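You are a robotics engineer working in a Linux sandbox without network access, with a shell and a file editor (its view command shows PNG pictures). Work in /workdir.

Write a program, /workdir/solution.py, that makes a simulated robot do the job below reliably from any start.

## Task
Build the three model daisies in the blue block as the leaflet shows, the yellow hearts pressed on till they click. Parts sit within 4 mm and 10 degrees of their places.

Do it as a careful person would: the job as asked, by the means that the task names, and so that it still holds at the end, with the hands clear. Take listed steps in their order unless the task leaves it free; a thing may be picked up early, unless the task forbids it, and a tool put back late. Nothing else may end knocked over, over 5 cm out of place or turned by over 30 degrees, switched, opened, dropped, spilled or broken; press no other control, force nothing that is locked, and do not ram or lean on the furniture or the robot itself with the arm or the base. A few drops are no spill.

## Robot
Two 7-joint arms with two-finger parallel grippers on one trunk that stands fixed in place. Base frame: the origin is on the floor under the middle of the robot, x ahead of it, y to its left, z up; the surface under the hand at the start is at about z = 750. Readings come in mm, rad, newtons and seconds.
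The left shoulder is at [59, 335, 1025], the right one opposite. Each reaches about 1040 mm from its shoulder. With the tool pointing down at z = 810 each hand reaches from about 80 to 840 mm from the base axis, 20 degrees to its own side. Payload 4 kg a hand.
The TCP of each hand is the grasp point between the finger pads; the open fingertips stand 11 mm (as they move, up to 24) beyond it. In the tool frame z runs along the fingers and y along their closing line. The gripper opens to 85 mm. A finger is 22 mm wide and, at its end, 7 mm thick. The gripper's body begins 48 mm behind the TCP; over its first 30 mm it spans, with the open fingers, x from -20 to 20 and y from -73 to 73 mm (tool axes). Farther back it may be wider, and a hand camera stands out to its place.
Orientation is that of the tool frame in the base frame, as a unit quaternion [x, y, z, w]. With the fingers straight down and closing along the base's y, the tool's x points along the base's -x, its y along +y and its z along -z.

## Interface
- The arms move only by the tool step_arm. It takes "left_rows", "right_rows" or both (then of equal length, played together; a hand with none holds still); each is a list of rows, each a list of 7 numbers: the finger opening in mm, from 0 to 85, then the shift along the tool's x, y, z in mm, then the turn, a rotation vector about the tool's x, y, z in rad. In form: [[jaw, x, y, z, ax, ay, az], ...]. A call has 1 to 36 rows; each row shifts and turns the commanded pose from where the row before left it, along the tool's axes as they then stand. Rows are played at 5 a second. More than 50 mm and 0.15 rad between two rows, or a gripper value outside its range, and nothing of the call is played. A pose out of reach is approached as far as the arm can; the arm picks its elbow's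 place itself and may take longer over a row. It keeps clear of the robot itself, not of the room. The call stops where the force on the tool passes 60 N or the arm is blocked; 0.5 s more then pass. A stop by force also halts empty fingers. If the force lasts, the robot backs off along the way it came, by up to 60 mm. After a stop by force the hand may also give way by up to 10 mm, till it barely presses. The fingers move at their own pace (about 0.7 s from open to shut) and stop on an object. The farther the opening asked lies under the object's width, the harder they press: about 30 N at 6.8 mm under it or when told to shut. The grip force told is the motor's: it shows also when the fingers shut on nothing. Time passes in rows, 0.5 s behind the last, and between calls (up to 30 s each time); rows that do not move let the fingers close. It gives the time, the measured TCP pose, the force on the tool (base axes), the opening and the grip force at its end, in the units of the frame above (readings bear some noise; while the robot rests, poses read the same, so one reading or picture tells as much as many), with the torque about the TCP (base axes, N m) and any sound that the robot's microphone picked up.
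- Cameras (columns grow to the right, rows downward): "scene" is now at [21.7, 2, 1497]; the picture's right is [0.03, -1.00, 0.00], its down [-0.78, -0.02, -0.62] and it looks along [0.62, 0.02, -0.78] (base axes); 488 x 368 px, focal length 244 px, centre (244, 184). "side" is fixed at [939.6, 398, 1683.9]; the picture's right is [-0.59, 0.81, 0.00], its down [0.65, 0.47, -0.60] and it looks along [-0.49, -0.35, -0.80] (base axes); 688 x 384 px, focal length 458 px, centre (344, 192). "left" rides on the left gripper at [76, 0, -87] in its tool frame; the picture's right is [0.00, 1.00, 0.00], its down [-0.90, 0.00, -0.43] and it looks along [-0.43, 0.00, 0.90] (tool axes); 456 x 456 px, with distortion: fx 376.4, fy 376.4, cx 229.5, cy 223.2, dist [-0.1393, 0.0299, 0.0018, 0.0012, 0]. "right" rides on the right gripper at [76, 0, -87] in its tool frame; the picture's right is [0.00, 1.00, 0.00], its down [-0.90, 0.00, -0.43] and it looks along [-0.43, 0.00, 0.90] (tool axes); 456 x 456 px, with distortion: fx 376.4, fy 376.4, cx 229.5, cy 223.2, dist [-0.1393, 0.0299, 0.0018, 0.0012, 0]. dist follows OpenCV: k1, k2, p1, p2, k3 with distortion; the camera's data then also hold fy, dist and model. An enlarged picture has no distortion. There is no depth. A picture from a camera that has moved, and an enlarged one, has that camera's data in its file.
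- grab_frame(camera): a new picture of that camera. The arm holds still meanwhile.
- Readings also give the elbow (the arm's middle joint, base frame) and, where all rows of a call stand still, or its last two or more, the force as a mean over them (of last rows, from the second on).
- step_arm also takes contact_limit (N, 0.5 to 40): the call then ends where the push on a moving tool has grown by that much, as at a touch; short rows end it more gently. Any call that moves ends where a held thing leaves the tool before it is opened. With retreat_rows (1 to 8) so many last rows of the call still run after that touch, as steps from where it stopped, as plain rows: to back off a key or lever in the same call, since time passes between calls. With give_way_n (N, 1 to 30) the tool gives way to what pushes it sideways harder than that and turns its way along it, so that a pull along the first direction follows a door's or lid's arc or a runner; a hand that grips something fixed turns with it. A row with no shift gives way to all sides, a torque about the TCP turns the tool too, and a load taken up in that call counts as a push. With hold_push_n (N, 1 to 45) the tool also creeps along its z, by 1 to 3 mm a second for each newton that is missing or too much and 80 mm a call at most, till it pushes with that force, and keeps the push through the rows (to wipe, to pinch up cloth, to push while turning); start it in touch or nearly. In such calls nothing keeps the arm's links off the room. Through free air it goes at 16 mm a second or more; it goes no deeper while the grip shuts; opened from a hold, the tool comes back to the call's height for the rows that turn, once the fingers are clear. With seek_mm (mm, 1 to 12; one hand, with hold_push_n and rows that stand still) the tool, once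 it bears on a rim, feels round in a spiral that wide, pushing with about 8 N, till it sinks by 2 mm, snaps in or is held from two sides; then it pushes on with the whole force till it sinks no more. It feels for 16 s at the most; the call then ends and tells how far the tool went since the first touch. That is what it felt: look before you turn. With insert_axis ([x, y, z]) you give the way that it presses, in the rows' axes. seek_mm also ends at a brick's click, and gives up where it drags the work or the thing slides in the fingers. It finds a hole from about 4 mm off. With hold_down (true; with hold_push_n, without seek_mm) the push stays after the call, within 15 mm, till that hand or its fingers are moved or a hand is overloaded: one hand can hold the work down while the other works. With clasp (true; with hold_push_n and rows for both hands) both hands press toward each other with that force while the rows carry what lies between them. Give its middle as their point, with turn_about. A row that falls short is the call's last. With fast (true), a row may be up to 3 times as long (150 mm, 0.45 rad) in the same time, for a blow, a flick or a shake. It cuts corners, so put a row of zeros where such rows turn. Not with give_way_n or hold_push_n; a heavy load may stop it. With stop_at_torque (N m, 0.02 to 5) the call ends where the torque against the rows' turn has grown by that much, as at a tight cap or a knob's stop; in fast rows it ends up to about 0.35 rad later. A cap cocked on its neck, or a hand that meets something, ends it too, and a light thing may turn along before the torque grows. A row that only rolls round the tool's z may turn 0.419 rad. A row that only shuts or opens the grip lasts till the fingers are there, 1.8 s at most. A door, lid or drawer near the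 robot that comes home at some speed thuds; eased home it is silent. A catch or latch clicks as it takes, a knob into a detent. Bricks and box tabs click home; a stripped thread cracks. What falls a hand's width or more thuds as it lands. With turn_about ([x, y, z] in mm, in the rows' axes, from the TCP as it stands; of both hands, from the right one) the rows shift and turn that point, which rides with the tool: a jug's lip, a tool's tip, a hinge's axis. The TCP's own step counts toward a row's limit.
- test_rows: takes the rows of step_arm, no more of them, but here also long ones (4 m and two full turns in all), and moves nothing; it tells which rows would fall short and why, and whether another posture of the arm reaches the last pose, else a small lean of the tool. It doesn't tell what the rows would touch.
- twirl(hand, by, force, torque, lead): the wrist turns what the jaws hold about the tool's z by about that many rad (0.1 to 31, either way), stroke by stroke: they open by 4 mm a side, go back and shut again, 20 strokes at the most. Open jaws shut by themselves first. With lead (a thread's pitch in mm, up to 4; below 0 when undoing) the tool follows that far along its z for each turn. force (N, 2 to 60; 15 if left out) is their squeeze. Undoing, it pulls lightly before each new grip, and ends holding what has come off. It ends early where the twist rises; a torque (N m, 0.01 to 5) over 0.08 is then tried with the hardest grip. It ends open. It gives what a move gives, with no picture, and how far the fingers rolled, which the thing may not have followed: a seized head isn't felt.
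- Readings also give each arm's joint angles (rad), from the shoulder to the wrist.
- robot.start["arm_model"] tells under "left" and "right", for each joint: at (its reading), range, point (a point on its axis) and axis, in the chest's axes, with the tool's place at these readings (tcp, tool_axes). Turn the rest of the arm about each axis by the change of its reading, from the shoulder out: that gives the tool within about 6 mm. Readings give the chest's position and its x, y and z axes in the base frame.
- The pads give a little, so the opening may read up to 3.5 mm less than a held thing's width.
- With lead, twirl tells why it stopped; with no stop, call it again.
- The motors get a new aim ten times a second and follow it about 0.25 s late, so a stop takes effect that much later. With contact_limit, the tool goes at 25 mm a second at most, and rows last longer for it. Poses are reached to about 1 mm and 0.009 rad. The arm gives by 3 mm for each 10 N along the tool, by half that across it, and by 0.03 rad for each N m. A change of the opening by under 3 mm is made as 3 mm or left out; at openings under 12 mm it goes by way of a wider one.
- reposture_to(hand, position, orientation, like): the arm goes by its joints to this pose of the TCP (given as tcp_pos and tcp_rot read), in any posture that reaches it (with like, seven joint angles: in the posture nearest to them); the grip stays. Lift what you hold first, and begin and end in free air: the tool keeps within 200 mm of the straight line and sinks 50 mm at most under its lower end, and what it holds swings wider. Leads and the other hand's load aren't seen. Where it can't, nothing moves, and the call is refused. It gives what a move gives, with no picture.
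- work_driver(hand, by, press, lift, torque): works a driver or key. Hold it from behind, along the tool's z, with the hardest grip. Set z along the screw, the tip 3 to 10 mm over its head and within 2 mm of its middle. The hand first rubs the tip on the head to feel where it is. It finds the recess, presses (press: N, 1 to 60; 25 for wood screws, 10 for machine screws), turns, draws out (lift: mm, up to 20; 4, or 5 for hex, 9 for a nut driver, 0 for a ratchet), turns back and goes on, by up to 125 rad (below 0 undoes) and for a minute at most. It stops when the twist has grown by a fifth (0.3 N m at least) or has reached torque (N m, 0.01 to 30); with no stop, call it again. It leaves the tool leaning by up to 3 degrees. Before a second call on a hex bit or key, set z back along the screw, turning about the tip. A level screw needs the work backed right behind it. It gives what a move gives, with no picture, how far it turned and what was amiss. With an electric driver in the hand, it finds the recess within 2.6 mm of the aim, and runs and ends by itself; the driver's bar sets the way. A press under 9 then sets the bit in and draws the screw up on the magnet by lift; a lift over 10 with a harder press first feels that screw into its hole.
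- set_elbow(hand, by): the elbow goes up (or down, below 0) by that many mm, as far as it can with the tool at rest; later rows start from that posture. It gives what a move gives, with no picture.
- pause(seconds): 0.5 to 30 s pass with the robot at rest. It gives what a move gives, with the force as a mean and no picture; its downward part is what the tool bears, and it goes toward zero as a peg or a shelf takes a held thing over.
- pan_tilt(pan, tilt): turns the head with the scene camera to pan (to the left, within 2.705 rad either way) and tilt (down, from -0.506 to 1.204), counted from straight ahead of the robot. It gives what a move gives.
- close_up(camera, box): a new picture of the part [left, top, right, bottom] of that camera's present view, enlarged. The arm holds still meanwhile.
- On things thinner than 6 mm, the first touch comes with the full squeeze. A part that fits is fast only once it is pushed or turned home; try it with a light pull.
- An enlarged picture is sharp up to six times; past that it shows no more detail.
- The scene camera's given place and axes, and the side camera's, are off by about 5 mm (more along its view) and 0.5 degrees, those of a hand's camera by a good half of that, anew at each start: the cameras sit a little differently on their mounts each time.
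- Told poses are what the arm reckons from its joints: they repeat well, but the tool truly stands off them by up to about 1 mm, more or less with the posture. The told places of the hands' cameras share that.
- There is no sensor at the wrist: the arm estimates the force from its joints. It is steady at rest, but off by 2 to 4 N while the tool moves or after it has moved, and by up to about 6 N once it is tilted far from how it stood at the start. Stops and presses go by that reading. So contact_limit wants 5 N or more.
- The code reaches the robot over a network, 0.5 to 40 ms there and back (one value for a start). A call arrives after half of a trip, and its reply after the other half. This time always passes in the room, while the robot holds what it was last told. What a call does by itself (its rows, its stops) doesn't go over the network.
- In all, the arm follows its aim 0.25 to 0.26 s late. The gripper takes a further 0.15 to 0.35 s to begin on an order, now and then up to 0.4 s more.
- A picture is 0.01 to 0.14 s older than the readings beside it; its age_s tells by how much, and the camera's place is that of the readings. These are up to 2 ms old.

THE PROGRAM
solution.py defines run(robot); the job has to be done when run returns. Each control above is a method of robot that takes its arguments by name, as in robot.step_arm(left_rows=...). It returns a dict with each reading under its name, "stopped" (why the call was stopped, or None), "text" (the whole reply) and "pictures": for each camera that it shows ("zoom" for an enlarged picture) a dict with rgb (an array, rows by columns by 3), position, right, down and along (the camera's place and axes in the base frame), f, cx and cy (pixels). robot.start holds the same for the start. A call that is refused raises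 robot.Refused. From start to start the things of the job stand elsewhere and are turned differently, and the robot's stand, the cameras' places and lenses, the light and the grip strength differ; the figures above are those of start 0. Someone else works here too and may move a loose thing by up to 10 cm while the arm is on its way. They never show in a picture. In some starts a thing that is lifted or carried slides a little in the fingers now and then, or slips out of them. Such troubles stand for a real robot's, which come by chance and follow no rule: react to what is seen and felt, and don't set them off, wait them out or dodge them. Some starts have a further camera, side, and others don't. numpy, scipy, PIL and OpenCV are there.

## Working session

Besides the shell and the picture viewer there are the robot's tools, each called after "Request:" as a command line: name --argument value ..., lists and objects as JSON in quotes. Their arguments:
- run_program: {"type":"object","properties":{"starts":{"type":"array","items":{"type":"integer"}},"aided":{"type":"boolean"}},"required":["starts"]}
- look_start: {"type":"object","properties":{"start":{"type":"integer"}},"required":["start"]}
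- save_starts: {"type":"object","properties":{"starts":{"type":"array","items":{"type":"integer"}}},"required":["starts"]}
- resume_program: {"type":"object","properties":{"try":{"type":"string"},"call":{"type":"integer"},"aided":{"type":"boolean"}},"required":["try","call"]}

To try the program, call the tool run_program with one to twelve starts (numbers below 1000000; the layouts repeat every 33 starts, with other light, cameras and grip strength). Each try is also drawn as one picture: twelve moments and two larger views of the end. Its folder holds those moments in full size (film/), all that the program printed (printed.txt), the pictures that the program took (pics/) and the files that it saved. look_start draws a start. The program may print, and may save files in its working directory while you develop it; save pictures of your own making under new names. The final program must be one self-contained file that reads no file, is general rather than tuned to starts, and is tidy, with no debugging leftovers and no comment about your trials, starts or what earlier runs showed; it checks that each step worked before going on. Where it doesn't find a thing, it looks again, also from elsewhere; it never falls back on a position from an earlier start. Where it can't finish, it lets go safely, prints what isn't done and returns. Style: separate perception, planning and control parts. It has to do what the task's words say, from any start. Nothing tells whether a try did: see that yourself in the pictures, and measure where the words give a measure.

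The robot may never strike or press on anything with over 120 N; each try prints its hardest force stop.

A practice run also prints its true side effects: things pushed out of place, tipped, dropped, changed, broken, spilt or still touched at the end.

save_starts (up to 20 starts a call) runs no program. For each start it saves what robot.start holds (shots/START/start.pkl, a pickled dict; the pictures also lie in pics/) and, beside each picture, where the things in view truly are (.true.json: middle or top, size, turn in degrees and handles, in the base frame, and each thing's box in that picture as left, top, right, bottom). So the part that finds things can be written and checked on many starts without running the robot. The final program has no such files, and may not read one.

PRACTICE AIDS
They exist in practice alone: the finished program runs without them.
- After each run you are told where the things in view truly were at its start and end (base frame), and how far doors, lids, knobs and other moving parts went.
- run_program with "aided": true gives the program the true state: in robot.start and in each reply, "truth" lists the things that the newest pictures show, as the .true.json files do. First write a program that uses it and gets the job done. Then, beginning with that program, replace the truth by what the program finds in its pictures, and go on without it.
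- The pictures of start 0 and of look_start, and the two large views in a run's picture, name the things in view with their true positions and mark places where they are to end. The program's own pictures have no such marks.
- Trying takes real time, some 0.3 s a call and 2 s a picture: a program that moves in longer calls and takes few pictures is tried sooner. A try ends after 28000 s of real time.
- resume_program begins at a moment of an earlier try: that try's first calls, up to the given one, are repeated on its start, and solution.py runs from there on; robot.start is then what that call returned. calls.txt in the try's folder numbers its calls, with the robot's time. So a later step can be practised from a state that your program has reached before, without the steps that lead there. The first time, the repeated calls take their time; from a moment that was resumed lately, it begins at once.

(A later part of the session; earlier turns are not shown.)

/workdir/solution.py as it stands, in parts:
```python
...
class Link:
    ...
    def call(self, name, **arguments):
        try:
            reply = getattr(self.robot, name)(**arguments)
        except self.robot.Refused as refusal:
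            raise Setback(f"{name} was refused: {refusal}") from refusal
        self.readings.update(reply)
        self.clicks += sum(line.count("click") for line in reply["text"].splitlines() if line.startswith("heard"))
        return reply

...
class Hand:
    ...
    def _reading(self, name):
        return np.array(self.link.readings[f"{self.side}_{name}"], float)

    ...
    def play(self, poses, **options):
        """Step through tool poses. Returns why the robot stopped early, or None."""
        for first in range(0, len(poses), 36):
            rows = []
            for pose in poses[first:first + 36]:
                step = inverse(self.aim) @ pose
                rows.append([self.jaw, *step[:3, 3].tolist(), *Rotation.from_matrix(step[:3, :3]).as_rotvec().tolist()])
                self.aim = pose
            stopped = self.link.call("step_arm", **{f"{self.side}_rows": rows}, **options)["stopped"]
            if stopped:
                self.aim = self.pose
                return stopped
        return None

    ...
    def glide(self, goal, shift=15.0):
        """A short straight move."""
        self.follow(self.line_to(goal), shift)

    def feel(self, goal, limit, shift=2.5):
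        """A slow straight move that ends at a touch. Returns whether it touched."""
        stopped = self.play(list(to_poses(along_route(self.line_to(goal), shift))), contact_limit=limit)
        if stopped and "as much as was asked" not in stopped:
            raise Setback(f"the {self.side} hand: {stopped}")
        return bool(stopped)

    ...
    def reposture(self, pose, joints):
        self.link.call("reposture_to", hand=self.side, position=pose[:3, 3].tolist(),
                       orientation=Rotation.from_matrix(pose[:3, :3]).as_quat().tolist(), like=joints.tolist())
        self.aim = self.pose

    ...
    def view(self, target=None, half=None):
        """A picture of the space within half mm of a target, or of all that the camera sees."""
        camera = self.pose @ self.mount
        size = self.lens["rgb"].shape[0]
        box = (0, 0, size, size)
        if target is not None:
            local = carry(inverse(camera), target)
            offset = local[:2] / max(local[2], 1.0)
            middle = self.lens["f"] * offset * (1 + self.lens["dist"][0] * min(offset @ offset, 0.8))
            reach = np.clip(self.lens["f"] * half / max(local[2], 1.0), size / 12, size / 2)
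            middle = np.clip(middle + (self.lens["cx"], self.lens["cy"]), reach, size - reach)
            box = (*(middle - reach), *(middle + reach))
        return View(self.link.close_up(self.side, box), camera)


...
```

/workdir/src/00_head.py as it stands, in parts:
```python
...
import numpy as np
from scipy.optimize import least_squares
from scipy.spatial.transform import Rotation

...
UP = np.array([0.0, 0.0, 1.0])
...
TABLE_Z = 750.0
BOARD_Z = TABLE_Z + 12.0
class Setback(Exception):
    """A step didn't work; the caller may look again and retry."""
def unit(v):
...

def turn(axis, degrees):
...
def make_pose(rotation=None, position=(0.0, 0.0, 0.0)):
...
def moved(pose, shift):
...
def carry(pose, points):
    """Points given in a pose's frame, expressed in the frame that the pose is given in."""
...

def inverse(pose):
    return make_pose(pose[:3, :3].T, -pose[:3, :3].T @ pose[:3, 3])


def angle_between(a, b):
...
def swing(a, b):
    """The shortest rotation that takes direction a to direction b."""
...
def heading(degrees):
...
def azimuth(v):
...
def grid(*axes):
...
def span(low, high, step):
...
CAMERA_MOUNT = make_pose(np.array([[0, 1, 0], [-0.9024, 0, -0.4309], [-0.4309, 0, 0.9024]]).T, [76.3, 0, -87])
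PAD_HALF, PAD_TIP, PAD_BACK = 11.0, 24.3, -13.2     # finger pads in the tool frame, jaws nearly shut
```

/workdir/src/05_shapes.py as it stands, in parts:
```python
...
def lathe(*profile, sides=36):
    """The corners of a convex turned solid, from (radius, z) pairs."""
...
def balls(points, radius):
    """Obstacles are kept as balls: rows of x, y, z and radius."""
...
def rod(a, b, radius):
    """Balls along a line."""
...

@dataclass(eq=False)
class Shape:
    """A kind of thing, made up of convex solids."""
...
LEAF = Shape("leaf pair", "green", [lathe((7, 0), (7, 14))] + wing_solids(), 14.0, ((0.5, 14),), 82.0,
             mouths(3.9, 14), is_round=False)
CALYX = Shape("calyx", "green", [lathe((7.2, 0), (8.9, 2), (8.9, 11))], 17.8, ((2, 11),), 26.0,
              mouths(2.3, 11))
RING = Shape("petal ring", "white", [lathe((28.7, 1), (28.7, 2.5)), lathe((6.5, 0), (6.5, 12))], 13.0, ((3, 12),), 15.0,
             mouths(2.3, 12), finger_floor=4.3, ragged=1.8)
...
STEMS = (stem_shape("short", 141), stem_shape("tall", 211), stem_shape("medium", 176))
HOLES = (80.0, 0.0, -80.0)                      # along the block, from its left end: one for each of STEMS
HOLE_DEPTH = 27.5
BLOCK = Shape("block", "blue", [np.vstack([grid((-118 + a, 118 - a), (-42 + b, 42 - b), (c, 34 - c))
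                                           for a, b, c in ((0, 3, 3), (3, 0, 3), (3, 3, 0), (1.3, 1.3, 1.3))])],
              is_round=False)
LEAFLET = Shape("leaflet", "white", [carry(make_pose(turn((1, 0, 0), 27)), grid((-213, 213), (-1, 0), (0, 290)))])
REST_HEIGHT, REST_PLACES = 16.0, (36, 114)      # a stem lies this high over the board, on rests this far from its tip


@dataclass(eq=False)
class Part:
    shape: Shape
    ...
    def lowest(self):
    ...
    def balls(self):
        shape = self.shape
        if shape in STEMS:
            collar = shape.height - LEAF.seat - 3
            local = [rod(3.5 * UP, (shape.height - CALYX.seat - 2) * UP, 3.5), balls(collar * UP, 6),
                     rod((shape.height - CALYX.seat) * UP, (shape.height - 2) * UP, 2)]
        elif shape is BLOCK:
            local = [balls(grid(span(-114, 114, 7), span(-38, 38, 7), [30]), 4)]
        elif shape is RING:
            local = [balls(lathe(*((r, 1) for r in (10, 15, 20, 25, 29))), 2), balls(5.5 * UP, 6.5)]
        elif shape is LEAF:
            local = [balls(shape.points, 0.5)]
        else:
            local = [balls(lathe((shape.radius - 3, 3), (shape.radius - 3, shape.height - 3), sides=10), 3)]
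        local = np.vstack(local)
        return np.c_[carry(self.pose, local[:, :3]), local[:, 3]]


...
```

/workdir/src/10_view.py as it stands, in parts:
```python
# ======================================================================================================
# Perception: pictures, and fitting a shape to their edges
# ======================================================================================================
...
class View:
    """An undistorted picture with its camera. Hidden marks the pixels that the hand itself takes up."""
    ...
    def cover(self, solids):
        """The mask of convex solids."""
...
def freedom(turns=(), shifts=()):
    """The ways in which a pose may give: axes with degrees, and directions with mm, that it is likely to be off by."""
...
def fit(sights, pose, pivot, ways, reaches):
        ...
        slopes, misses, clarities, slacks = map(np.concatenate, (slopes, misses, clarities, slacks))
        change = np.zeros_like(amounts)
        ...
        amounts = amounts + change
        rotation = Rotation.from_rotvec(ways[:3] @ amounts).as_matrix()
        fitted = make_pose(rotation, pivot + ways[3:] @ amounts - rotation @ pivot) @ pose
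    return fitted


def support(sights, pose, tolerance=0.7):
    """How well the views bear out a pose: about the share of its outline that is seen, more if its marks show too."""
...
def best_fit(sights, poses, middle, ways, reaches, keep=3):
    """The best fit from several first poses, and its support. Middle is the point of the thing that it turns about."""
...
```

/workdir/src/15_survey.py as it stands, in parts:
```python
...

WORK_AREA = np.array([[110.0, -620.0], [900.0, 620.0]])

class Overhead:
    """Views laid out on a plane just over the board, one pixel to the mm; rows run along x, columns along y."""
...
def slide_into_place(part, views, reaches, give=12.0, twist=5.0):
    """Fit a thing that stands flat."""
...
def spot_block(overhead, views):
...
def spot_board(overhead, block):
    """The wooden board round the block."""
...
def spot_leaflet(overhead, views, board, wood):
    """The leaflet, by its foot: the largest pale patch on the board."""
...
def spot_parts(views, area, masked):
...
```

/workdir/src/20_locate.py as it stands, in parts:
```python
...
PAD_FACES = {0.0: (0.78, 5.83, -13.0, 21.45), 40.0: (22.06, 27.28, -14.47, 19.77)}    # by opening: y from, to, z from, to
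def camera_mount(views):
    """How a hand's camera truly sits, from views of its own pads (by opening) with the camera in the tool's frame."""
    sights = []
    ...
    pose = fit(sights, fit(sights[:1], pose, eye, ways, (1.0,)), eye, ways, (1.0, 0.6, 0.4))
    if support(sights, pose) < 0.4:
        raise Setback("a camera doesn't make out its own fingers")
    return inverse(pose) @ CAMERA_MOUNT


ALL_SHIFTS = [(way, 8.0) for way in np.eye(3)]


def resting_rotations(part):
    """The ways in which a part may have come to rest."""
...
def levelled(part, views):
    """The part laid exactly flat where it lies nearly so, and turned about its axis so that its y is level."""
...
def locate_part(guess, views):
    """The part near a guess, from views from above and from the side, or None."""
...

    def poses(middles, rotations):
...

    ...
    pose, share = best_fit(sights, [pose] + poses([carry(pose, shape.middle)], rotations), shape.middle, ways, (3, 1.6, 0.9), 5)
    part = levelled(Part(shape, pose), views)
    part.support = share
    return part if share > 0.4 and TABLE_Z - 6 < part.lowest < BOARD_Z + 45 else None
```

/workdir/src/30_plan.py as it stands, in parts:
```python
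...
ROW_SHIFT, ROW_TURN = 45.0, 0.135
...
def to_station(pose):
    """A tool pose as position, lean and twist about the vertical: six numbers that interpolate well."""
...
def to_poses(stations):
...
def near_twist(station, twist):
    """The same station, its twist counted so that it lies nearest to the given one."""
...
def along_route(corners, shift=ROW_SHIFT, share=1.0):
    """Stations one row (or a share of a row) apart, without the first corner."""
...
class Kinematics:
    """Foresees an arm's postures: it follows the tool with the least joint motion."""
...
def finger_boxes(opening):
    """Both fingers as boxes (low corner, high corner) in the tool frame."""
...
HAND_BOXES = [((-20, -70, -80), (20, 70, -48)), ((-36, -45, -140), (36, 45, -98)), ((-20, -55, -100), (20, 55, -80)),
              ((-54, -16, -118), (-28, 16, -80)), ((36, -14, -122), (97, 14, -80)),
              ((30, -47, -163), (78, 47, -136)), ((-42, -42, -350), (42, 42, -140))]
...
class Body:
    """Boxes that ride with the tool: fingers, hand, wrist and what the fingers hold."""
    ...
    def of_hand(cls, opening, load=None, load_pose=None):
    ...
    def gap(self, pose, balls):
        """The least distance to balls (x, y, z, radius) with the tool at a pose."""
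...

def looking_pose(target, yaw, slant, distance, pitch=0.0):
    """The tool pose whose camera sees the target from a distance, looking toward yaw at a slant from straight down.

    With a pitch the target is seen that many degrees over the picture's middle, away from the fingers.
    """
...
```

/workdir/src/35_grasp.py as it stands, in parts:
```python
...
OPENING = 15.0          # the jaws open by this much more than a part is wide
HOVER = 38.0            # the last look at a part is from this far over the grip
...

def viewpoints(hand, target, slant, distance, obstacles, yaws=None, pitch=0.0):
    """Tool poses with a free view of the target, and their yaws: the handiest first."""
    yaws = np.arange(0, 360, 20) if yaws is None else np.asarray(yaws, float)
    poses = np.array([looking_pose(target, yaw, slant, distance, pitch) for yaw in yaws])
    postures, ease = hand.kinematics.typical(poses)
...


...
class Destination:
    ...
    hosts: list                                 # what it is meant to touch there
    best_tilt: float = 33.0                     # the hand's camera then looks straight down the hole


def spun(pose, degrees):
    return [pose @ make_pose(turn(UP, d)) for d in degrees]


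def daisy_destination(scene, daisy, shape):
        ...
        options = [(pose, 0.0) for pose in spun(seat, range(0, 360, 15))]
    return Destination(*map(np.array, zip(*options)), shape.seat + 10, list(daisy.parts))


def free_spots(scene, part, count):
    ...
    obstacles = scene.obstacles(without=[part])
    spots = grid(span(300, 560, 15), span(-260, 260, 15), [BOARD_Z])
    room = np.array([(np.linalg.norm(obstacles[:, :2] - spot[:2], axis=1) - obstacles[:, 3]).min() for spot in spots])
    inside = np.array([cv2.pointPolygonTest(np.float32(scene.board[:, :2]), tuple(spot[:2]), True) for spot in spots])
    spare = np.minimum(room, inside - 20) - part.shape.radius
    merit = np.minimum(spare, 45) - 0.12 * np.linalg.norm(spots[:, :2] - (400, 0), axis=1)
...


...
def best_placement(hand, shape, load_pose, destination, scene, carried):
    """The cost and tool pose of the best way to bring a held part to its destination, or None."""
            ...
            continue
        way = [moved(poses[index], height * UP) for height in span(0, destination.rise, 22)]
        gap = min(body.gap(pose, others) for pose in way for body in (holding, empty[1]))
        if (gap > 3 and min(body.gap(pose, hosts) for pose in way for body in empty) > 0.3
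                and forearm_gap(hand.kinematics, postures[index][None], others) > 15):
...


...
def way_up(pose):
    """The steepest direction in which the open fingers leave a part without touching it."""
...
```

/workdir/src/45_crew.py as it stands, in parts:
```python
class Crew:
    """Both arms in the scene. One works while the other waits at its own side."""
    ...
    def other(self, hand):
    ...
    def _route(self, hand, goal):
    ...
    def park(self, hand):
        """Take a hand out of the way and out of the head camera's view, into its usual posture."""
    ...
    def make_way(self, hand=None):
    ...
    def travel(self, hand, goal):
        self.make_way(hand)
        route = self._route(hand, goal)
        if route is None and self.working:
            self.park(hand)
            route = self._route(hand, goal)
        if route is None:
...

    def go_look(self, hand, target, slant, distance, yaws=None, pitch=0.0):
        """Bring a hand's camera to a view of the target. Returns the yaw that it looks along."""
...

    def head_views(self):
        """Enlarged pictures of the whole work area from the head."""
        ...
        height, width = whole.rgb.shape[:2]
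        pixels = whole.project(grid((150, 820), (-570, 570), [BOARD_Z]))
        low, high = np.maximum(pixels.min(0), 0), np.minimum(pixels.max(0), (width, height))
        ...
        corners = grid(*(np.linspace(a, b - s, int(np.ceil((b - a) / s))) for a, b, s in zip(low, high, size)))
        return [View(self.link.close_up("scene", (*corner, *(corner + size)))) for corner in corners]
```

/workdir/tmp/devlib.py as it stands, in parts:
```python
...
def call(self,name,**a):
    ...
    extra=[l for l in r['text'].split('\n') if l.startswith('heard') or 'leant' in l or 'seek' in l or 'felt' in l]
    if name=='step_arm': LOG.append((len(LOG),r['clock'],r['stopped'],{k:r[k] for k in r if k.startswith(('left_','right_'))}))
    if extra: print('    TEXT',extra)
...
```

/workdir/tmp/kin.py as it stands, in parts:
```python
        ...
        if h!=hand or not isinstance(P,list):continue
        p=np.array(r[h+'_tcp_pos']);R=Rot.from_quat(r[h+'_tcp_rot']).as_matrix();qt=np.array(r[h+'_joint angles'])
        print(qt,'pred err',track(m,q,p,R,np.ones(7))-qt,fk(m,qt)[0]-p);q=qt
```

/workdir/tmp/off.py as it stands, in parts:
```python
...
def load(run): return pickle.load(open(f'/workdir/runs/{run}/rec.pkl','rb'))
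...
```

View /workdir/tmp/m.png

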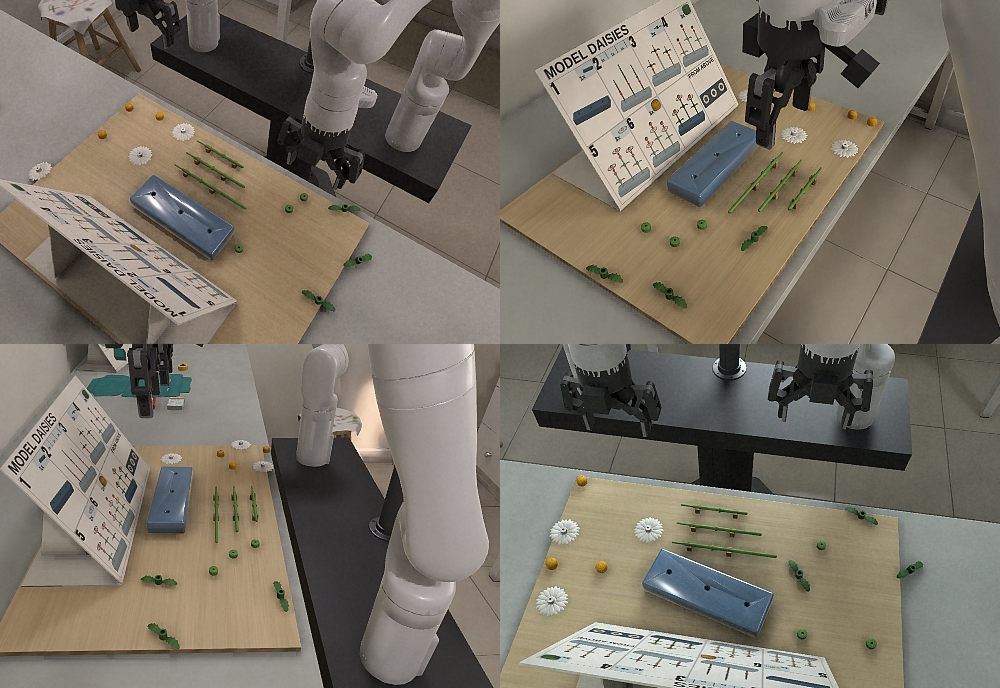

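```bash
cd /workdir && python3 - <<'EOF'
p='src/00_head.py'; s=open(p).read()
s=s.replace("from scipy.optimize import least_squares\n","")
s=s.replace('''def inverse(pose):''','''def turned(pose, rotation, pivot):
    return make_pose(rotation, pivot - rotation @ pivot) @ pose


def inverse(pose):''')
open(p,'w').write(s)

p='src/10_view.py'; s=open(p).read()
s=s.replace('''        rotation = Rotation.from_rotvec(ways[:3] @ amounts).as_matrix()
        fitted = make_pose(rotation, pivot + ways[3:] @ amounts - rotation @ pivot) @ pose
''','''        fitted = moved(turned(pose, Rotation.from_rotvec(ways[:3] @ amounts).as_matrix(), pivot), ways[3:] @ amounts)
''')
open(p,'w').write(s)

p='src/05_shapes.py'; s=open(p).read()
a=s.index('BLOCK = Shape'); b=s.index('@dataclass(eq=False)\nclass Part')
s=s[:a]+'''BLOCK = Shape("block", "blue", [np.vstack([grid((-118 + a, 118 - a), (-42 + b, 42 - b), (c, 34 - c))
                                           for a, b, c in ((0, 3, 3), (3, 0, 3), (3, 3, 0), (1.3, 1.3, 1.3))])],
              marks=[(lathe((6.0, 34)) + (along, 0, 0), UP) for along in HOLES], is_round=False)
LEAFLET_LEAN = make_pose(turn((1, 0, 0), 27))
LEAFLET = Shape("leaflet", "white", [carry(LEAFLET_LEAN, grid((-213, 213), (-1, 0), (0, 290)))])
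REST_HEIGHT, REST_PLACES = 16.0, (36, 114)      # a stem lies this high over the board, on rests this far from its tip


'''+s[b:]
s=s.replace('''        elif shape is RING:
            local =''','''        elif shape is LEAFLET:
            props = [(x, y, z) for x, y, z in grid((-165, 165), span(-140, -35, 25), span(15, 215, 25)) if z < -2 * y - 45]
            local = [balls(carry(LEAFLET_LEAN, grid(span(-209, 209, 11), [-4], span(4, 286, 11))), 7), balls(props, 20)]
        elif shape is RING:
            local =''')
a=s.index('@dataclass(eq=False)\nclass Daisy')
s=s[:a]+'''def rest_balls(stem):
    """The two rests under a lying stem."""
    frames = [make_pose(turn(UP, azimuth(stem.pose[:3, 2])), (*carry(stem.pose, (stem.shape.height - d) * UP)[:2], BOARD_Z))
              for d in REST_PLACES]
    return np.vstack([balls(carry(frame, grid((-2, 2), (-10, -5, 5, 10), (8, 15))), 3) for frame in frames])


@dataclass(eq=False)
class Daisy:
    """One of the three flowers: its hole and the parts that it has so far, the stem first."""
    stem: Shape
    along: float
    parts: list = field(default_factory=list)

    @property
    def tip(self):
        return carry(self.parts[0].pose, self.stem.height * UP)

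    def seat(self, shape):
        """The pose of a fitting that sits in its place, but for its turn about the stem."""
        return self.parts[0].pose @ make_pose(None, (self.stem.height - shape.seat) * UP)

    def move(self, change):
        for part in self.parts:
            part.pose = change @ part.pose


class Scene:
    """What is known of the things on the table."""

    def __init__(self):
        self.block = self.board = self.leaflet = None
        self.loose = []
        self.daisies = [Daisy(stem, along) for stem, along in zip(STEMS, HOLES)]
        self.fixtures = {"stand": np.vstack([rod((60, side * 330, 740), (60, side * 330, 1000), 62) for side in (1, -1)]
                                            + [rod((0, 0, 740), (0, 0, 1560), 60)])}

    def hole(self, daisy):
        """The pose of a stem that stands in the daisy's hole."""
        return self.block.pose @ make_pose(None, (daisy.along, 0, BLOCK.height - HOLE_DEPTH))

    def move_block(self, pose):
        for daisy in self.daisies:
            daisy.move(pose @ inverse(self.block.pose) if self.block else np.eye(4))
        self.block = Part(BLOCK, pose)

    @property
    def standing(self):
        """The block, what is built in it, and the leaflet."""
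        things = [self.block, self.leaflet] + [part for daisy in self.daisies for part in daisy.parts]
        return [thing for thing in things if thing is not None]

    def obstacles(self, without=()):
        return np.vstack([t.balls for t in self.standing + self.loose if t not in without] + list(self.fixtures.values()))


'''
open(p,'w').write(s)

p='src/20_locate.py'; s=open(p).read()
s=s.replace('''    """How a hand's camera truly sits, from views of its own pads (by opening) with the camera in the tool's frame."""''','''    """How a hand's camera truly sits, and the support for it, from views of the pads in the tool's frame, by opening."""''')
s=s.replace('''    if support(sights, pose) < 0.4:
        raise Setback("a camera doesn't make out its own fingers")
    return inverse(pose) @ CAMERA_MOUNT
''','''    return inverse(pose) @ CAMERA_MOUNT, support(sights, pose)
''')
s=s.replace('''ALL_SHIFTS = [(way, 8.0) for way in np.eye(3)]


''','''def shifts(*sizes):
    """Freedom to shift by so many mm along the base's x, y and z, as far as sizes are given."""
    return list(zip(np.eye(3), sizes))


def locate_block(guess, views, reaches):
    """The block's pose near a guess, or None. Its height is taken from the guess unless there are two views."""
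    ways = freedom([(UP, 3)], shifts(6, 6, 1.0 if len(views) > 1 else 0.01))
    pose, share = best_fit([(BLOCK, view) for view in views], [guess.pose], BLOCK.middle, ways, reaches)
    return pose if share > 0.2 else None


''')
s=s.replace("ALL_SHIFTS","shifts(8, 8, 8)")
a=s.index("    part = levelled(Part(shape, pose), views)")
s=s[:a]+'''    part = levelled(Part(shape, pose), views)
    if share < 0.4 or not TABLE_Z - 6 < part.lowest < BOARD_Z + 45:
        return None
    floors = np.array([TABLE_Z, BOARD_Z] + [BOARD_Z + REST_HEIGHT - 6] * (shape in STEMS)) - part.lowest
    if np.abs(floors).min() < 3.5:
        part.pose = moved(part.pose, floors[np.abs(floors).argmin()] * UP)
        slide_into_place(part, views[:1], (1.5, 0.9), twist=0.5)
    return part


def relocate(part, view):
    """A lying part's pose as the hand over it sees it, or None if it isn't there."""
    ways = freedom([] if part.shape.is_round else [(UP, 3)], shifts(2, 2))
    pose, share = best_fit([(part.shape, view)], [part.pose], part.shape.middle, ways, (3, 1.6, 0.9))
    return pose if share > 0.35 else None


def board_edge(board, part, views):
    """Obstacles for the board near a part that lies beside it or over its edge."""
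    if part.lowest > BOARD_Z - 4:
        return np.zeros((0, 4))
    board = Part(board.shape, board.pose)
    slide_into_place(board, views, (10, 5, 2.5, 1.2), twist=0.3)
    half = board.shape.bounds[1] - 2
    points = grid(span(-half[0], half[0], 4), span(-half[1], half[1], 4), half[2:])
    points = carry(board.pose, points)
    return balls(points[np.linalg.norm(points - part.middle, axis=1) < 60 + part.shape.height / 2], 2)


def locate_load(shape, tool, load_pose, view):
    """A held part's pose in the tool's frame, and the support for it. It can slide and swivel between the pads."""
    sights, (across, closing, along) = [(shape, view)], tool[:3, :3].T
    pose = tool @ load_pose
    grip = carry(inverse(load_pose), (0, 0, PAD_TIP - 9)) * UP
    slides = [(across, 1.5), (closing, 0.4), (along, 1.5)]
    steady = best_fit(sights, [pose], grip, freedom([(closing, 0.6)], slides), (2.5, 1.4, 0.8))
    starts = [moved(turned(pose, turn(closing, swivel), carry(pose, grip)), slide * way) for swivel in (0, -12, 12, -30, 30)
              for way in (pose[:3, 2], np.cross(closing, pose[:3, 2])) for slide in (0, -5, 5)]
    slides = [(across, 4), (closing, 0.4), (along, 4)]
    slipped = best_fit(sights, starts, grip, freedom([(closing, 8)], slides), (3, 1.6, 0.8))
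    pose, share = slipped if slipped[1] > steady[1] + 0.1 else steady
    return inverse(tool) @ pose, share


def crown(daisy):
    """What shows in green of an unfinished daisy from above, in its stem's frame."""
    stem, last = daisy.stem, daisy.parts[-1].shape
    if last is RING:
        return Shape("tip", "green", [lathe((2, RING.height - RING.seat), (2, -2), (1.1, 0)) + stem.height * UP])
    if last is CALYX:
        return Shape("tip", "green", [stem.solids[-1], CALYX.solids[0] + (stem.height - CALYX.seat) * UP])
    return stem


def locate_stem(daisy, view):
    """The pose of a stem that leans in its hole, or None."""
    pose, height = daisy.parts[0].pose, daisy.stem.height
    starts = [turned(pose, swing(UP, (*offset, height)), pose[:3, 3]) for offset in grid(*[span(-6, 6, 3)] * 2)]
    ways = freedom([(axis, 1.5) for axis in np.eye(3)[:2]], shifts(0.5, 0.5))
    pose, share = best_fit([(crown(daisy), view)], starts, np.zeros(3), ways, (2, 1.2, 0.7))
    return pose if share > 0.3 else None


def locate_fitted(part, views):
    """The pose of a part that was just put on a daisy, or None."""
    shape = part.shape
    turns = [(axis, 2) for axis in np.eye(3)[:2]] + ([] if shape.is_round else [(UP, 8)])
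    starts = [moved(part.pose, offset) for offset in grid((-2.5, 2.5), (-2.5, 2.5), (0, 7))]
    pose, share = best_fit([(shape, view) for view in views], starts, shape.middle, freedom(turns, shifts(4, 4, 4)), (4, 2, 1))
    return pose if share > 0.3 else None


'''
open(p,'w').write(s)

p='src/35_grasp.py'; s=open(p).read()
s=s.replace('''    best_tilt: float = 33.0                     # the hand's camera then looks straight down the hole

''','''    best_tilt: float = 33.0                     # the hand's camera then looks straight down the hole
    standoff: float = 0.0                       # from this far back the camera sees the place beyond the part

    def aiming_pose(self, placement):
        return moved(placement, self.rise * UP - self.standoff * heading(azimuth(placement[:3, 0])))

''')
s=s.replace('''shape.seat + 10, list(daisy.parts))''','''shape.seat + 12, list(daisy.parts), standoff=shape.radius + 14)''')
a=s.index("    spots = grid(span(300, 560, 15)"); b=s.index("    spare = np.minimum(room")
s=s[:a]+'''    spots = grid(span(230, 590, 15), span(-330, 330, 15), [BOARD_Z])
    room = np.array([(np.linalg.norm(obstacles[:, :2] - spot[:2], axis=1) - obstacles[:, 3]).min() for spot in spots])
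    inside = (scene.board.shape.bounds[1] - np.abs(carry(inverse(scene.board.pose), spots)))[:, :2].min(1)
'''+s[b:]
s=s.replace('''        way = [moved(poses[index], height * UP) for height in span(0, destination.rise, 22)]
''','''        way = [moved(poses[index], height * UP) for height in span(0, destination.rise, 22)]
        way.append(destination.aiming_pose(poses[index]))
''')
open(p,'w').write(s)
EOF
cat > src/40_control.py <<'EOF'
# ======================================================================================================
# Control
# ======================================================================================================

SAFE_Z = 1090.0          # a hand this high is over everything on the table


class Link:
    """The line to the robot; it keeps the newest readings and counts the clicks heard."""

    def __init__(self, robot):
        self.robot = robot
        self.readings = dict(robot.start)
        self.clicks = 0

    def call(self, name, **arguments):
        try:
            reply = getattr(self.robot, name)(**arguments)
        except self.robot.Refused as refusal:
            raise Setback(f"{name} was refused: {refusal}") from refusal
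        self.readings.update(reply)
        self.clicks += sum(line.count("click") for line in reply["text"].splitlines() if line.startswith("heard"))
        return reply

    def close_up(self, camera, box):
        return self.call("close_up", camera=camera, box=[int(round(b)) for b in box])["pictures"]["zoom"]


class Hand:
    """One arm with its gripper and camera. Aim is the pose that the arm was last sent to."""

    def __init__(self, link, side):
        self.link, self.side = link, side
        self.kinematics = Kinematics(link.readings, side)
        self.lens = link.readings["pictures"][side]
        self.mount = CAMERA_MOUNT
        self.aim = self.pose
        self.jaw = 85.0
        self.load = self.load_pose = None

    def _reading(self, name):
        return np.array(self.link.readings[f"{self.side}_{name}"], float)

    @property
    def pose(self):
        return make_pose(Rotation.from_quat(self._reading("tcp_rot")).as_matrix(), self._reading("tcp_pos"))

    @property
    def joints(self):
        return self._reading("joint angles")

    @property
    def width(self):
        return float(self._reading("width"))

    @property
    def body(self):
        return Body.of_hand(self.width, self.load, self.load_pose)

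    @property
    def is_holding(self):
        return self.load is not None and self.jaw + 1.5 < self.width < self.load.width + 2.5

    @property
    def lag(self):
        """How far the tool is from its aim, a turn counting as at a lever of 150 mm."""
        error = inverse(self.aim) @ self.pose
        return max(np.linalg.norm(error[:3, 3]), 150 * Rotation.from_matrix(error[:3, :3]).magnitude())

    def play(self, poses, **options):
        """Step through tool poses. Returns whether a contact limit ended it; any other stop is a setback."""
        for first in range(0, len(poses), 36):
            start, rows = self.aim, []
            for pose in poses[first:first + 36]:
                step = inverse(self.aim) @ pose
                rows.append([self.jaw, *step[:3, 3].tolist(), *Rotation.from_matrix(step[:3, :3]).as_rotvec().tolist()])
                self.aim = pose
            stopped = self.link.call("step_arm", **{f"{self.side}_rows": rows}, **options)["stopped"]
            if stopped and "as much as was asked" in stopped:
                way = unit(self.aim[:3, 3] - start[:3, 3])
                self.aim = moved(self.aim, way * (way @ (self.pose[:3, 3] - self.aim[:3, 3])))
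                return True
            if stopped:
                self.aim = self.pose
                raise Setback(f"the {self.side} hand {stopped}")
        return False

    def line_to(self, goal):
        start = to_station(self.aim)
        return np.array([start, near_twist(to_station(goal), start[5])])

    def _run(self, corners, shift):
        stations = np.vstack([corners[:1], along_route(corners, shift)])
        ending = stations[-2] + np.array([[0.6], [0.9], [1.0], [1.0]]) * (stations[-1] - stations[-2])
        self.play(list(to_poses(np.vstack([stations[1:-1], ending]))))

    def follow(self, corners, shift=ROW_SHIFT):
        """Run along a route, slow down, come to rest, and make up for what is then amiss."""
        self._run(corners, shift)
        if self.lag > 2.2:
            self.rest()
        if 2.2 < self.lag < 25:
            goal, self.aim = self.aim, self.pose
            self._run(self.line_to(goal), 10)
        if self.lag > 5:
            self.aim = self.pose
            raise Setback(f"the {self.side} hand fell short of its pose")

    def glide(self, goal, shift=15.0):
        """A short straight move."""
        self.follow(self.line_to(goal), shift)

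    def creep(self, goal, way, distances):
        """Close in on a goal in stages, from a direction, and make up at each for how the arm hangs off its line."""
        for distance in distances:
            self.play(list(to_poses(along_route(self.line_to(moved(goal, distance * way)), 5.0))))
            error = self.pose[:3, 3] - self.aim[:3, 3]
            self.aim = moved(self.aim, 0.7 * (error - way * (way @ error)))

    def feel(self, goal, limit, shift=2.5):
        """A slow straight move that ends at a touch. Returns whether it touched."""
        return self.play(list(to_poses(along_route(self.line_to(goal), shift))), contact_limit=limit)

    def rest(self):
        self.play([self.aim] * 3)

    def reposture(self, pose, joints):
        self.link.call("reposture_to", hand=self.side, position=pose[:3, 3].tolist(),
                       orientation=Rotation.from_matrix(pose[:3, :3]).as_quat().tolist(), like=joints.tolist())
        self.aim = self.pose

    def set_jaw(self, opening):
        if abs(opening - self.jaw) > 0.5:
            self.jaw = float(opening)
            self.rest()

    def view(self, target=None, half=None, of_load=False):
        """A picture of the space within half mm of a target, or of all that the camera sees."""
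        camera = self.pose @ self.mount
        size = self.lens["rgb"].shape[0]
        box = (0, 0, size, size)
        if target is not None:
            local = carry(inverse(camera), target)
            offset = local[:2] / max(local[2], 1.0)
            middle = self.lens["f"] * offset * (1 + self.lens["dist"][0] * min(offset @ offset, 0.8))
            reach = np.clip(self.lens["f"] * half / max(local[2], 1.0), size / 12, size / 2)
            middle = np.clip(middle + (self.lens["cx"], self.lens["cy"]), reach, size - reach)
            box = (*(middle - reach), *(middle + reach))
        view = View(self.link.close_up(self.side, box), camera)
        solids = [grid(*zip(*corners)) for corners in finger_boxes(self.width) + HAND_BOXES[:1]]
        if self.load and not of_load:
            solids += [carry(self.load_pose, solid) for solid in self.load.solids]
        view.hidden = view.cover([carry(self.pose, solid) for solid in solids])
        return view


EOF
python3 - <<'EOF'
p='/workdir/src/45_crew.py'; s=open(p).read()
s=s.replace('''        self.make_way(hand)
        route = self._route(hand, goal)
''','''        self.make_way(hand)
        if hand.body.gap(goal, self.obstacles(hand)) < 0:
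            raise Setback(f"the {hand.side} hand has no room at {goal[:3, 3].round()}")
        route = self._route(hand, goal)
''')
a=s.index('    def go_look'); b=s.index('    def head_views')
s=s[:a]+'''    def go_look(self, hand, target, slants, distance, yaws=None):
        """Bring a hand's camera to a view of the target, at the first slant that gives one. Returns its yaw."""
        self.make_way(hand)
        obstacles = self.obstacles(hand)
        choices = itertools.chain.from_iterable(viewpoints(hand, target, slant, distance, obstacles, yaws) for slant in slants)
        choices = list(itertools.islice(choices, 3))
        if not choices:
            raise Setback(f"the {hand.side} hand has no view of {target.round()}")
        pose, yaw = next((c for c in choices if self._route(hand, c[0]) is not None), choices[0])
        self.travel(hand, pose)
        return yaw

'''+s[b:]
s=s.replace("grid((150, 820), (-570, 570), [BOARD_Z])","grid(*WORK_AREA.T, [BOARD_Z])")
open(p,'w').write(s)
p='/workdir/src/35_grasp.py'; s=open(p).read()
s=s.replace("obstacles, yaws=None, pitch=0.0):","obstacles, yaws=None):").replace("slant, distance, pitch) for yaw","slant, distance) for yaw")
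open(p,'w').write(s)
p='/workdir/src/30_plan.py'; s=open(p).read()
s=s.replace("def looking_pose(target, yaw, slant, distance, pitch=0.0):","def looking_pose(target, yaw, slant, distance, pitch=11.0):").replace("With a pitch the target is seen that many degrees over the picture's middle, away from the fingers.","The target is seen pitch degrees over the picture's middle, clear of the fingers.")
open(p,'w').write(s)
p='/workdir/src/15_survey.py'; s=open(p).read()
s=s.replace("WORK_AREA = np.array([[110.0, -620.0], [900.0, 620.0]])","WORK_AREA = np.array([[130.0, -620.0], [900.0, 620.0]])")
open(p,'w').write(s)
EOF
cat src/45_crew.py | tail -16
```

```text
        return yaw

    def head_views(self):
        """Enlarged pictures of the whole work area from the head."""
        self.make_way()
        self.link.call("pan_tilt", pan=0.0, tilt=1.05)
        picture = self.link.call("grab_frame", camera="scene")["pictures"]["scene"]
        whole = View(picture)
        height, width = whole.rgb.shape[:2]
        pixels = whole.project(grid(*WORK_AREA.T, [BOARD_Z]))
        low, high = np.maximum(pixels.min(0), 0), np.minimum(pixels.max(0), (width, height))
        size = max((high - low) / (width, height)) / 2.9 * np.array([width, height])
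        corners = grid(*(np.linspace(a, b - s, int(np.ceil((b - a) / s))) for a, b, s in zip(low, high, size)))
        return [View(self.link.close_up("scene", (*corner, *(corner + size)))) for corner in corners]
```

```bash
cd /workdir && cat > src/50_lookout.py <<'EOF'
class Lookout:
    """Takes the cameras where they are needed and keeps the scene up to date."""

    def __init__(self, crew):
        self.crew, self.scene = crew, crew.scene
        self.head_error = np.zeros(3)
        self.misses = []                        # places where a part wasn't found or couldn't be taken

    def calibrate(self, hand):
        results = []
        while len(results) < 3 and not any(share > 0.42 for _, share in results):
            if results:
                hand.glide(moved(hand.aim, (70, 0, 0)), 30)
            views = {}
            for opening in PAD_FACES:
                hand.set_jaw(opening)
                views[opening] = hand.view(carry(hand.pose, (PAD_HALF, 0, 5)), 24 + 0.3 * opening)
                views[opening].camera, views[opening].hidden[:] = CAMERA_MOUNT, 0
            results.append(camera_mount(views))
        hand.mount = max(results, key=lambda result: result[1])[0]

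    def _sweep(self):
        """Pictures of the work area from the hands, high over it."""
        views = []
        for y, x in grid((340, 1, -340), (340, 640)):
            target = np.array([x, y, BOARD_Z])
            hand = self.crew.nearest(target)
            with contextlib.suppress(Setback):
                self.crew.go_look(hand, target, (0, 15, 30), 480)
                views.append(hand.view())
        if not views:
            raise Setback("the hands get no view of the table")
        return views

    def _furnish(self, views):
        overhead = Overhead(views, WORK_AREA)
        board, wood = spot_board(overhead, self.scene.block)
        self.scene.leaflet = board and spot_leaflet(overhead, views, board, wood) or self.scene.leaflet
        self.scene.board = self.scene.board if self.scene.daisies[0].parts else board
        if not (self.scene.board and self.scene.leaflet):
            raise Setback("the board with the leaflet isn't to be seen")

    def _inspect_block(self):
        block, views = self.scene.block, []
        hand = self.crew.nearest(block.middle)
        for slants in ((8, 20, 30), (42, 52)):
            self.crew.go_look(hand, block.middle, slants, 320, range(-60, 61, 20))
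            views.append(hand.view(block.middle, 150))
        pose = locate_block(block, views, (14, 7, 3, 1.5))
        if pose is None:
            raise Setback("the block isn't where it was seen")
        self.scene.move_block(pose)

    def survey(self, by_hands=False):
        """Find all things anew. A hand's close look at the block shows how far the head camera is off."""
        scene = self.scene
        views = self._sweep() if by_hands else self.crew.head_views(self.head_error)
        seen = spot_block(Overhead(views, WORK_AREA), views)
        if seen is None and scene.block is None:
            raise Setback("the block isn't to be seen")
        if seen and (scene.block is None or not scene.loose and not scene.daisies[0].parts
                     or np.linalg.norm(seen.middle - scene.block.middle) > 6):
            scene.move_block(seen.pose)
            self._furnish(views)
            self._inspect_block()
            if not by_hands:
                error = (scene.block.middle - seen.middle) * (1, 1, 0)
                self.head_error = self.head_error + error
                for view in views:
                    view.camera = moved(view.camera, error)
                self._furnish(views)
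        scene.loose = spot_parts(views, WORK_AREA, [carry(thing.pose, solid) for thing in scene.standing
                                                    for solid in thing.shape.solids])

    def _misses_near(self, point):
        return sum(np.linalg.norm(miss - point) < 25 for miss in self.misses)

    def _inspect(self, guess):
        """Look at a part from above and from the side; from another side where it was missed before."""
        shape, misses = guess.shape, self._misses_near(guess.middle)
        distance, half = (240, 0.6 * shape.height) if shape in STEMS else (180, shape.radius + 20)
        yaws = np.arange(0, 360, 20)
        if shape in STEMS or shape is LEAF:
            yaws = azimuth(guess.pose[:3, 2 if shape in STEMS else 0]) + grid((90, 270), (-35, -15, 0, 15, 35)).sum(1)
        if misses:
            yaws = np.random.default_rng(misses).permutation(yaws)[:len(yaws) // 2]
        nearest = self.crew.nearest(guess.middle)
        for hand in (nearest, self.crew.other(nearest)):
            with contextlib.suppress(Setback):
                views = []
                for slants in ((0, 12), (45, 35, 55)):
                    self.crew.go_look(hand, guess.middle, slants, distance, yaws if views or shape in STEMS else None)
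                    views.append(hand.view(guess.middle, half))
                part = locate_part(guess, views)
                if part:
                    self.scene.fixtures["board"] = board_edge(self.scene.board, part, views)
                return part
        return None

    def find(self, shape):
        """A loose part of a shape, placed exactly."""
        scene = self.scene
        for attempt in range(6):
            guess = min((part for part in scene.loose if part.shape is shape), default=None, key=lambda part:
                        400 * self._misses_near(part.middle) + np.linalg.norm(part.middle - scene.block.middle))
            part = guess and self._inspect(guess)
            if part:
                scene.loose[scene.loose.index(guess)] = part
                if shape in STEMS and part.lowest > BOARD_Z + 6:
                    scene.fixtures.setdefault(shape.name, rest_balls(part))
                return part
            if guess:
                self.misses.append(guess.middle)
            self.survey(by_hands=attempt % 3 == 1 and not guess)
        raise Lost(f"no {shape.name} is to be found")

    def check_load(self, hand):
        """See how a part sits in the fingers."""
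        shape = hand.load
        if not hand.is_holding:
            raise Setback(f"the {shape.name} isn't in the {hand.side} hand")
        pose = hand.pose @ hand.load_pose
        grip = np.clip(carry(inverse(hand.load_pose), (0, 0, PAD_TIP - 9))[2], 0, shape.height)
        if shape in STEMS:
            view = hand.view(carry(pose, 0.55 * grip * UP), 0.6 * grip, of_load=True)
        else:
            view = hand.view(carry(pose, shape.middle), shape.radius + 10, of_load=True)
        load_pose, share = locate_load(shape, hand.pose, hand.load_pose, view)
        if share > 0.3:
            hand.load_pose = load_pose

    def check_place(self, hand, daisy):
        """See just where the hole or the stem's tip is that the held part goes to."""
        if daisy.parts:
            pose = locate_stem(daisy, hand.view(daisy.tip - 8 * UP, 24))
            if pose is None:
                raise Setback(f"the tip of the {daisy.stem.name} isn't where it was")
            daisy.move(pose @ inverse(daisy.parts[0].pose))
        else:
            pose = locate_block(self.scene.block, [hand.view()], (5, 2.5, 1.2))
            if pose is None:
                raise Setback("the block isn't where it was")
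            if np.linalg.norm(pose[:3, 3] - self.scene.block.pose[:3, 3]) > 2:
                self.scene.move_block(pose)

    def check_fitted(self, hand, part):
        """The pose of a part that was just put on a daisy, or None; seen from where the hand is and from the side."""
        shape, views = part.shape, []
        target, half = (carry(part.pose, (shape.height - 45) * UP), 55) if shape in STEMS else (part.middle, shape.radius + 14)
        yaws = list(range(50, 311, 20))
        for _ in range(3):
            if shape not in STEMS and not views:
                views.append(hand.view(target, half))
            with contextlib.suppress(Setback):
                yaw = self.crew.go_look(hand, target, (52, 42, 60), 190, yaws)
                yaws = [other for other in yaws if abs(other - yaw) > 45] or yaws
                views.append(hand.view(target, half))
            pose = locate_fitted(part, views[-2:])
            if pose is not None:
                return pose
        return None


EOF
cat > src/60_job.py <<'EOF'
# ======================================================================================================
# The job
# ======================================================================================================

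ATTEMPTS = 8
AWKWARD = 7.0           # a transfer that costs more is made easier by laying the part down elsewhere first


class Builder:
    """Takes parts and puts them on the daisies."""

    def __init__(self, robot):
        self.link, self.scene = Link(robot), Scene()
        self.crew = Crew(self.link, self.scene)
        self.lookout = Lookout(self.crew)

    def prepare(self):
        for hand in self.crew.hands:
            hand.glide(moved(hand.aim, max(0.0, SAFE_Z - hand.aim[2, 3]) * UP), 30)
        for hand in self.crew.hands:
            self.crew.park(hand)
            self.lookout.calibrate(hand)
        for attempt in range(4):
            with contextlib.suppress(Setback):
                return self.lookout.survey(by_hands=attempt % 2 == 1)
        raise Lost("the block on its board isn't to be found")

    def pick(self, part, transfer, lift=45.0):
        hand, shape = transfer.hand, part.shape
        self.lookout.misses.append(part.middle)
        self.crew.make_way(hand)
        hand.set_jaw(shape.width + OPENING)
        grip = part.pose @ inverse(transfer.load_pose)
        way = way_up(grip)
        self.crew.travel(hand, moved(grip, HOVER * way))
        spot = carry(grip, (0, 0, PAD_TIP - 9))
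        pose = relocate(part, hand.view(spot, 50 if shape in STEMS else shape.radius + 14))
        if pose is None:
            raise Setback(f"the {shape.name} isn't where it was")
        part.pose, grip = pose, pose @ inverse(transfer.load_pose)
        try:
            if not hand.creep(grip, way, (24, 14)):
                hand.feel(grip, TOUCH, 3.0)
            if (hand.pose[:3, 3] - grip[:3, 3]) @ way > 3.5:
                raise Setback(f"something is in the way to the {shape.name}")
            hand.load, hand.load_pose = shape, centred(inverse(hand.pose) @ part.pose, shape)
            hand.set_jaw(max(0.0, shape.width - 7))
            if not hand.is_holding:
                hand.let_go()
                raise Setback(f"the fingers missed the {shape.name}")
            self.scene.loose.remove(part)
            self.lookout.misses.pop()
        finally:
            hand.glide(moved(hand.aim, lift * way))
        self.lookout.check_load(hand)

    def _placement(self, hand, destination):
        best = best_placement(hand, hand.load, hand.load_pose, destination, self.scene, None)
        if best is None:
            raise Setback(f"the {hand.side} hand can't bring the {hand.load.name} there")
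        return best[1]

    def set_down(self, hand, destination):
        placement = self._placement(hand, destination)
        self.crew.travel(hand, destination.aiming_pose(placement))
        self.lookout.check_load(hand)
        part = Part(hand.load, placement @ hand.load_pose)
        sink = min(part.lowest - BOARD_Z + 1, Body.of_hand(hand.width).lowest(placement) - BOARD_Z - 0.5)
        hand.feel(moved(placement, -sink * UP), TOUCH, 2.5)
        part.pose = moved(part.pose, (BOARD_Z - part.lowest) * UP)
        hand.let_go()
        self.scene.loose.append(part)
        hand.glide(moved(hand.aim, 45 * UP))

    def line_up(self, hand, daisy):
        """Bring the held part over its place till the camera agrees. Returns the tool pose in which it is seated."""
        for _ in range(3):
            destination = daisy_destination(self.scene, daisy, hand.load)
            placement = self._placement(hand, destination)
            self.crew.travel(hand, destination.aiming_pose(placement))
            place = inverse(self.scene.host(daisy).pose) @ placement @ hand.load_pose
            self.lookout.check_load(hand)
            self.lookout.check_place(hand, daisy)
            seated = self.scene.host(daisy).pose @ place @ inverse(hand.load_pose)
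            if angle_between(seated[:3, 2], placement[:3, 2]) < 5 and np.linalg.norm((seated - placement)[:3, 3]) < 10:
                return seated
        raise Setback(f"the {hand.load.name} doesn't keep still in the fingers")

    def slide_home(self, hand, seated, entry):
        """Lower the held part by feel, feeling round where it catches. Returns how far over its seat it ends."""
        shape = hand.load
        axis = (seated @ hand.load_pose)[:3, 2]
        narrows = entry - CALYX.seat if shape is LEAF else entry
        limit = TOUCH + 4 * (shape in STEMS)

        def height():
            return (hand.pose[:3, 3] - seated[:3, 3]) @ axis

        hand.glide(moved(seated, (entry + 12) * axis))
        if hand.creep(seated, axis, narrows + np.array([9, 6, 3.5])):
            return height()
        for offset in FEELERS:
            if offset.any():
                hand.glide(moved(seated, offset + (height() + 3) * axis), 2.0)
            hand.feel(moved(seated, offset - 3 * axis), limit, 2.0)
            if height() < shape.slack or height() > entry - 4:
                break
        return height()

    def fit(self, hand, daisy):
        """Put the held part in its place and let go. Returns it."""
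        shape = hand.load
        entry = HOLE_DEPTH if shape in STEMS else shape.seat
        for offset in FEELERS[:5]:
            seated = moved(self.line_up(hand, daisy), offset)
            try:
                height = self.slide_home(hand, seated, entry)
                if height < max(shape.slack, entry - 12):
                    part = Part(shape, seated @ hand.load_pose)
                    hand.let_go()
                    daisy.parts.append(part)
                    return part
            finally:
                if shape in STEMS and hand.load is None:
                    hand.glide(moved(hand.aim, -45 * hand.aim[:3, 2]))
                else:
                    hand.glide(moved(seated, (entry + 12) * (seated @ inverse(hand.pose) @ make_pose())[:3, 2]))
        raise Setback(f"the {shape.name} doesn't go on")
EOF
```

```text
(no output)
```

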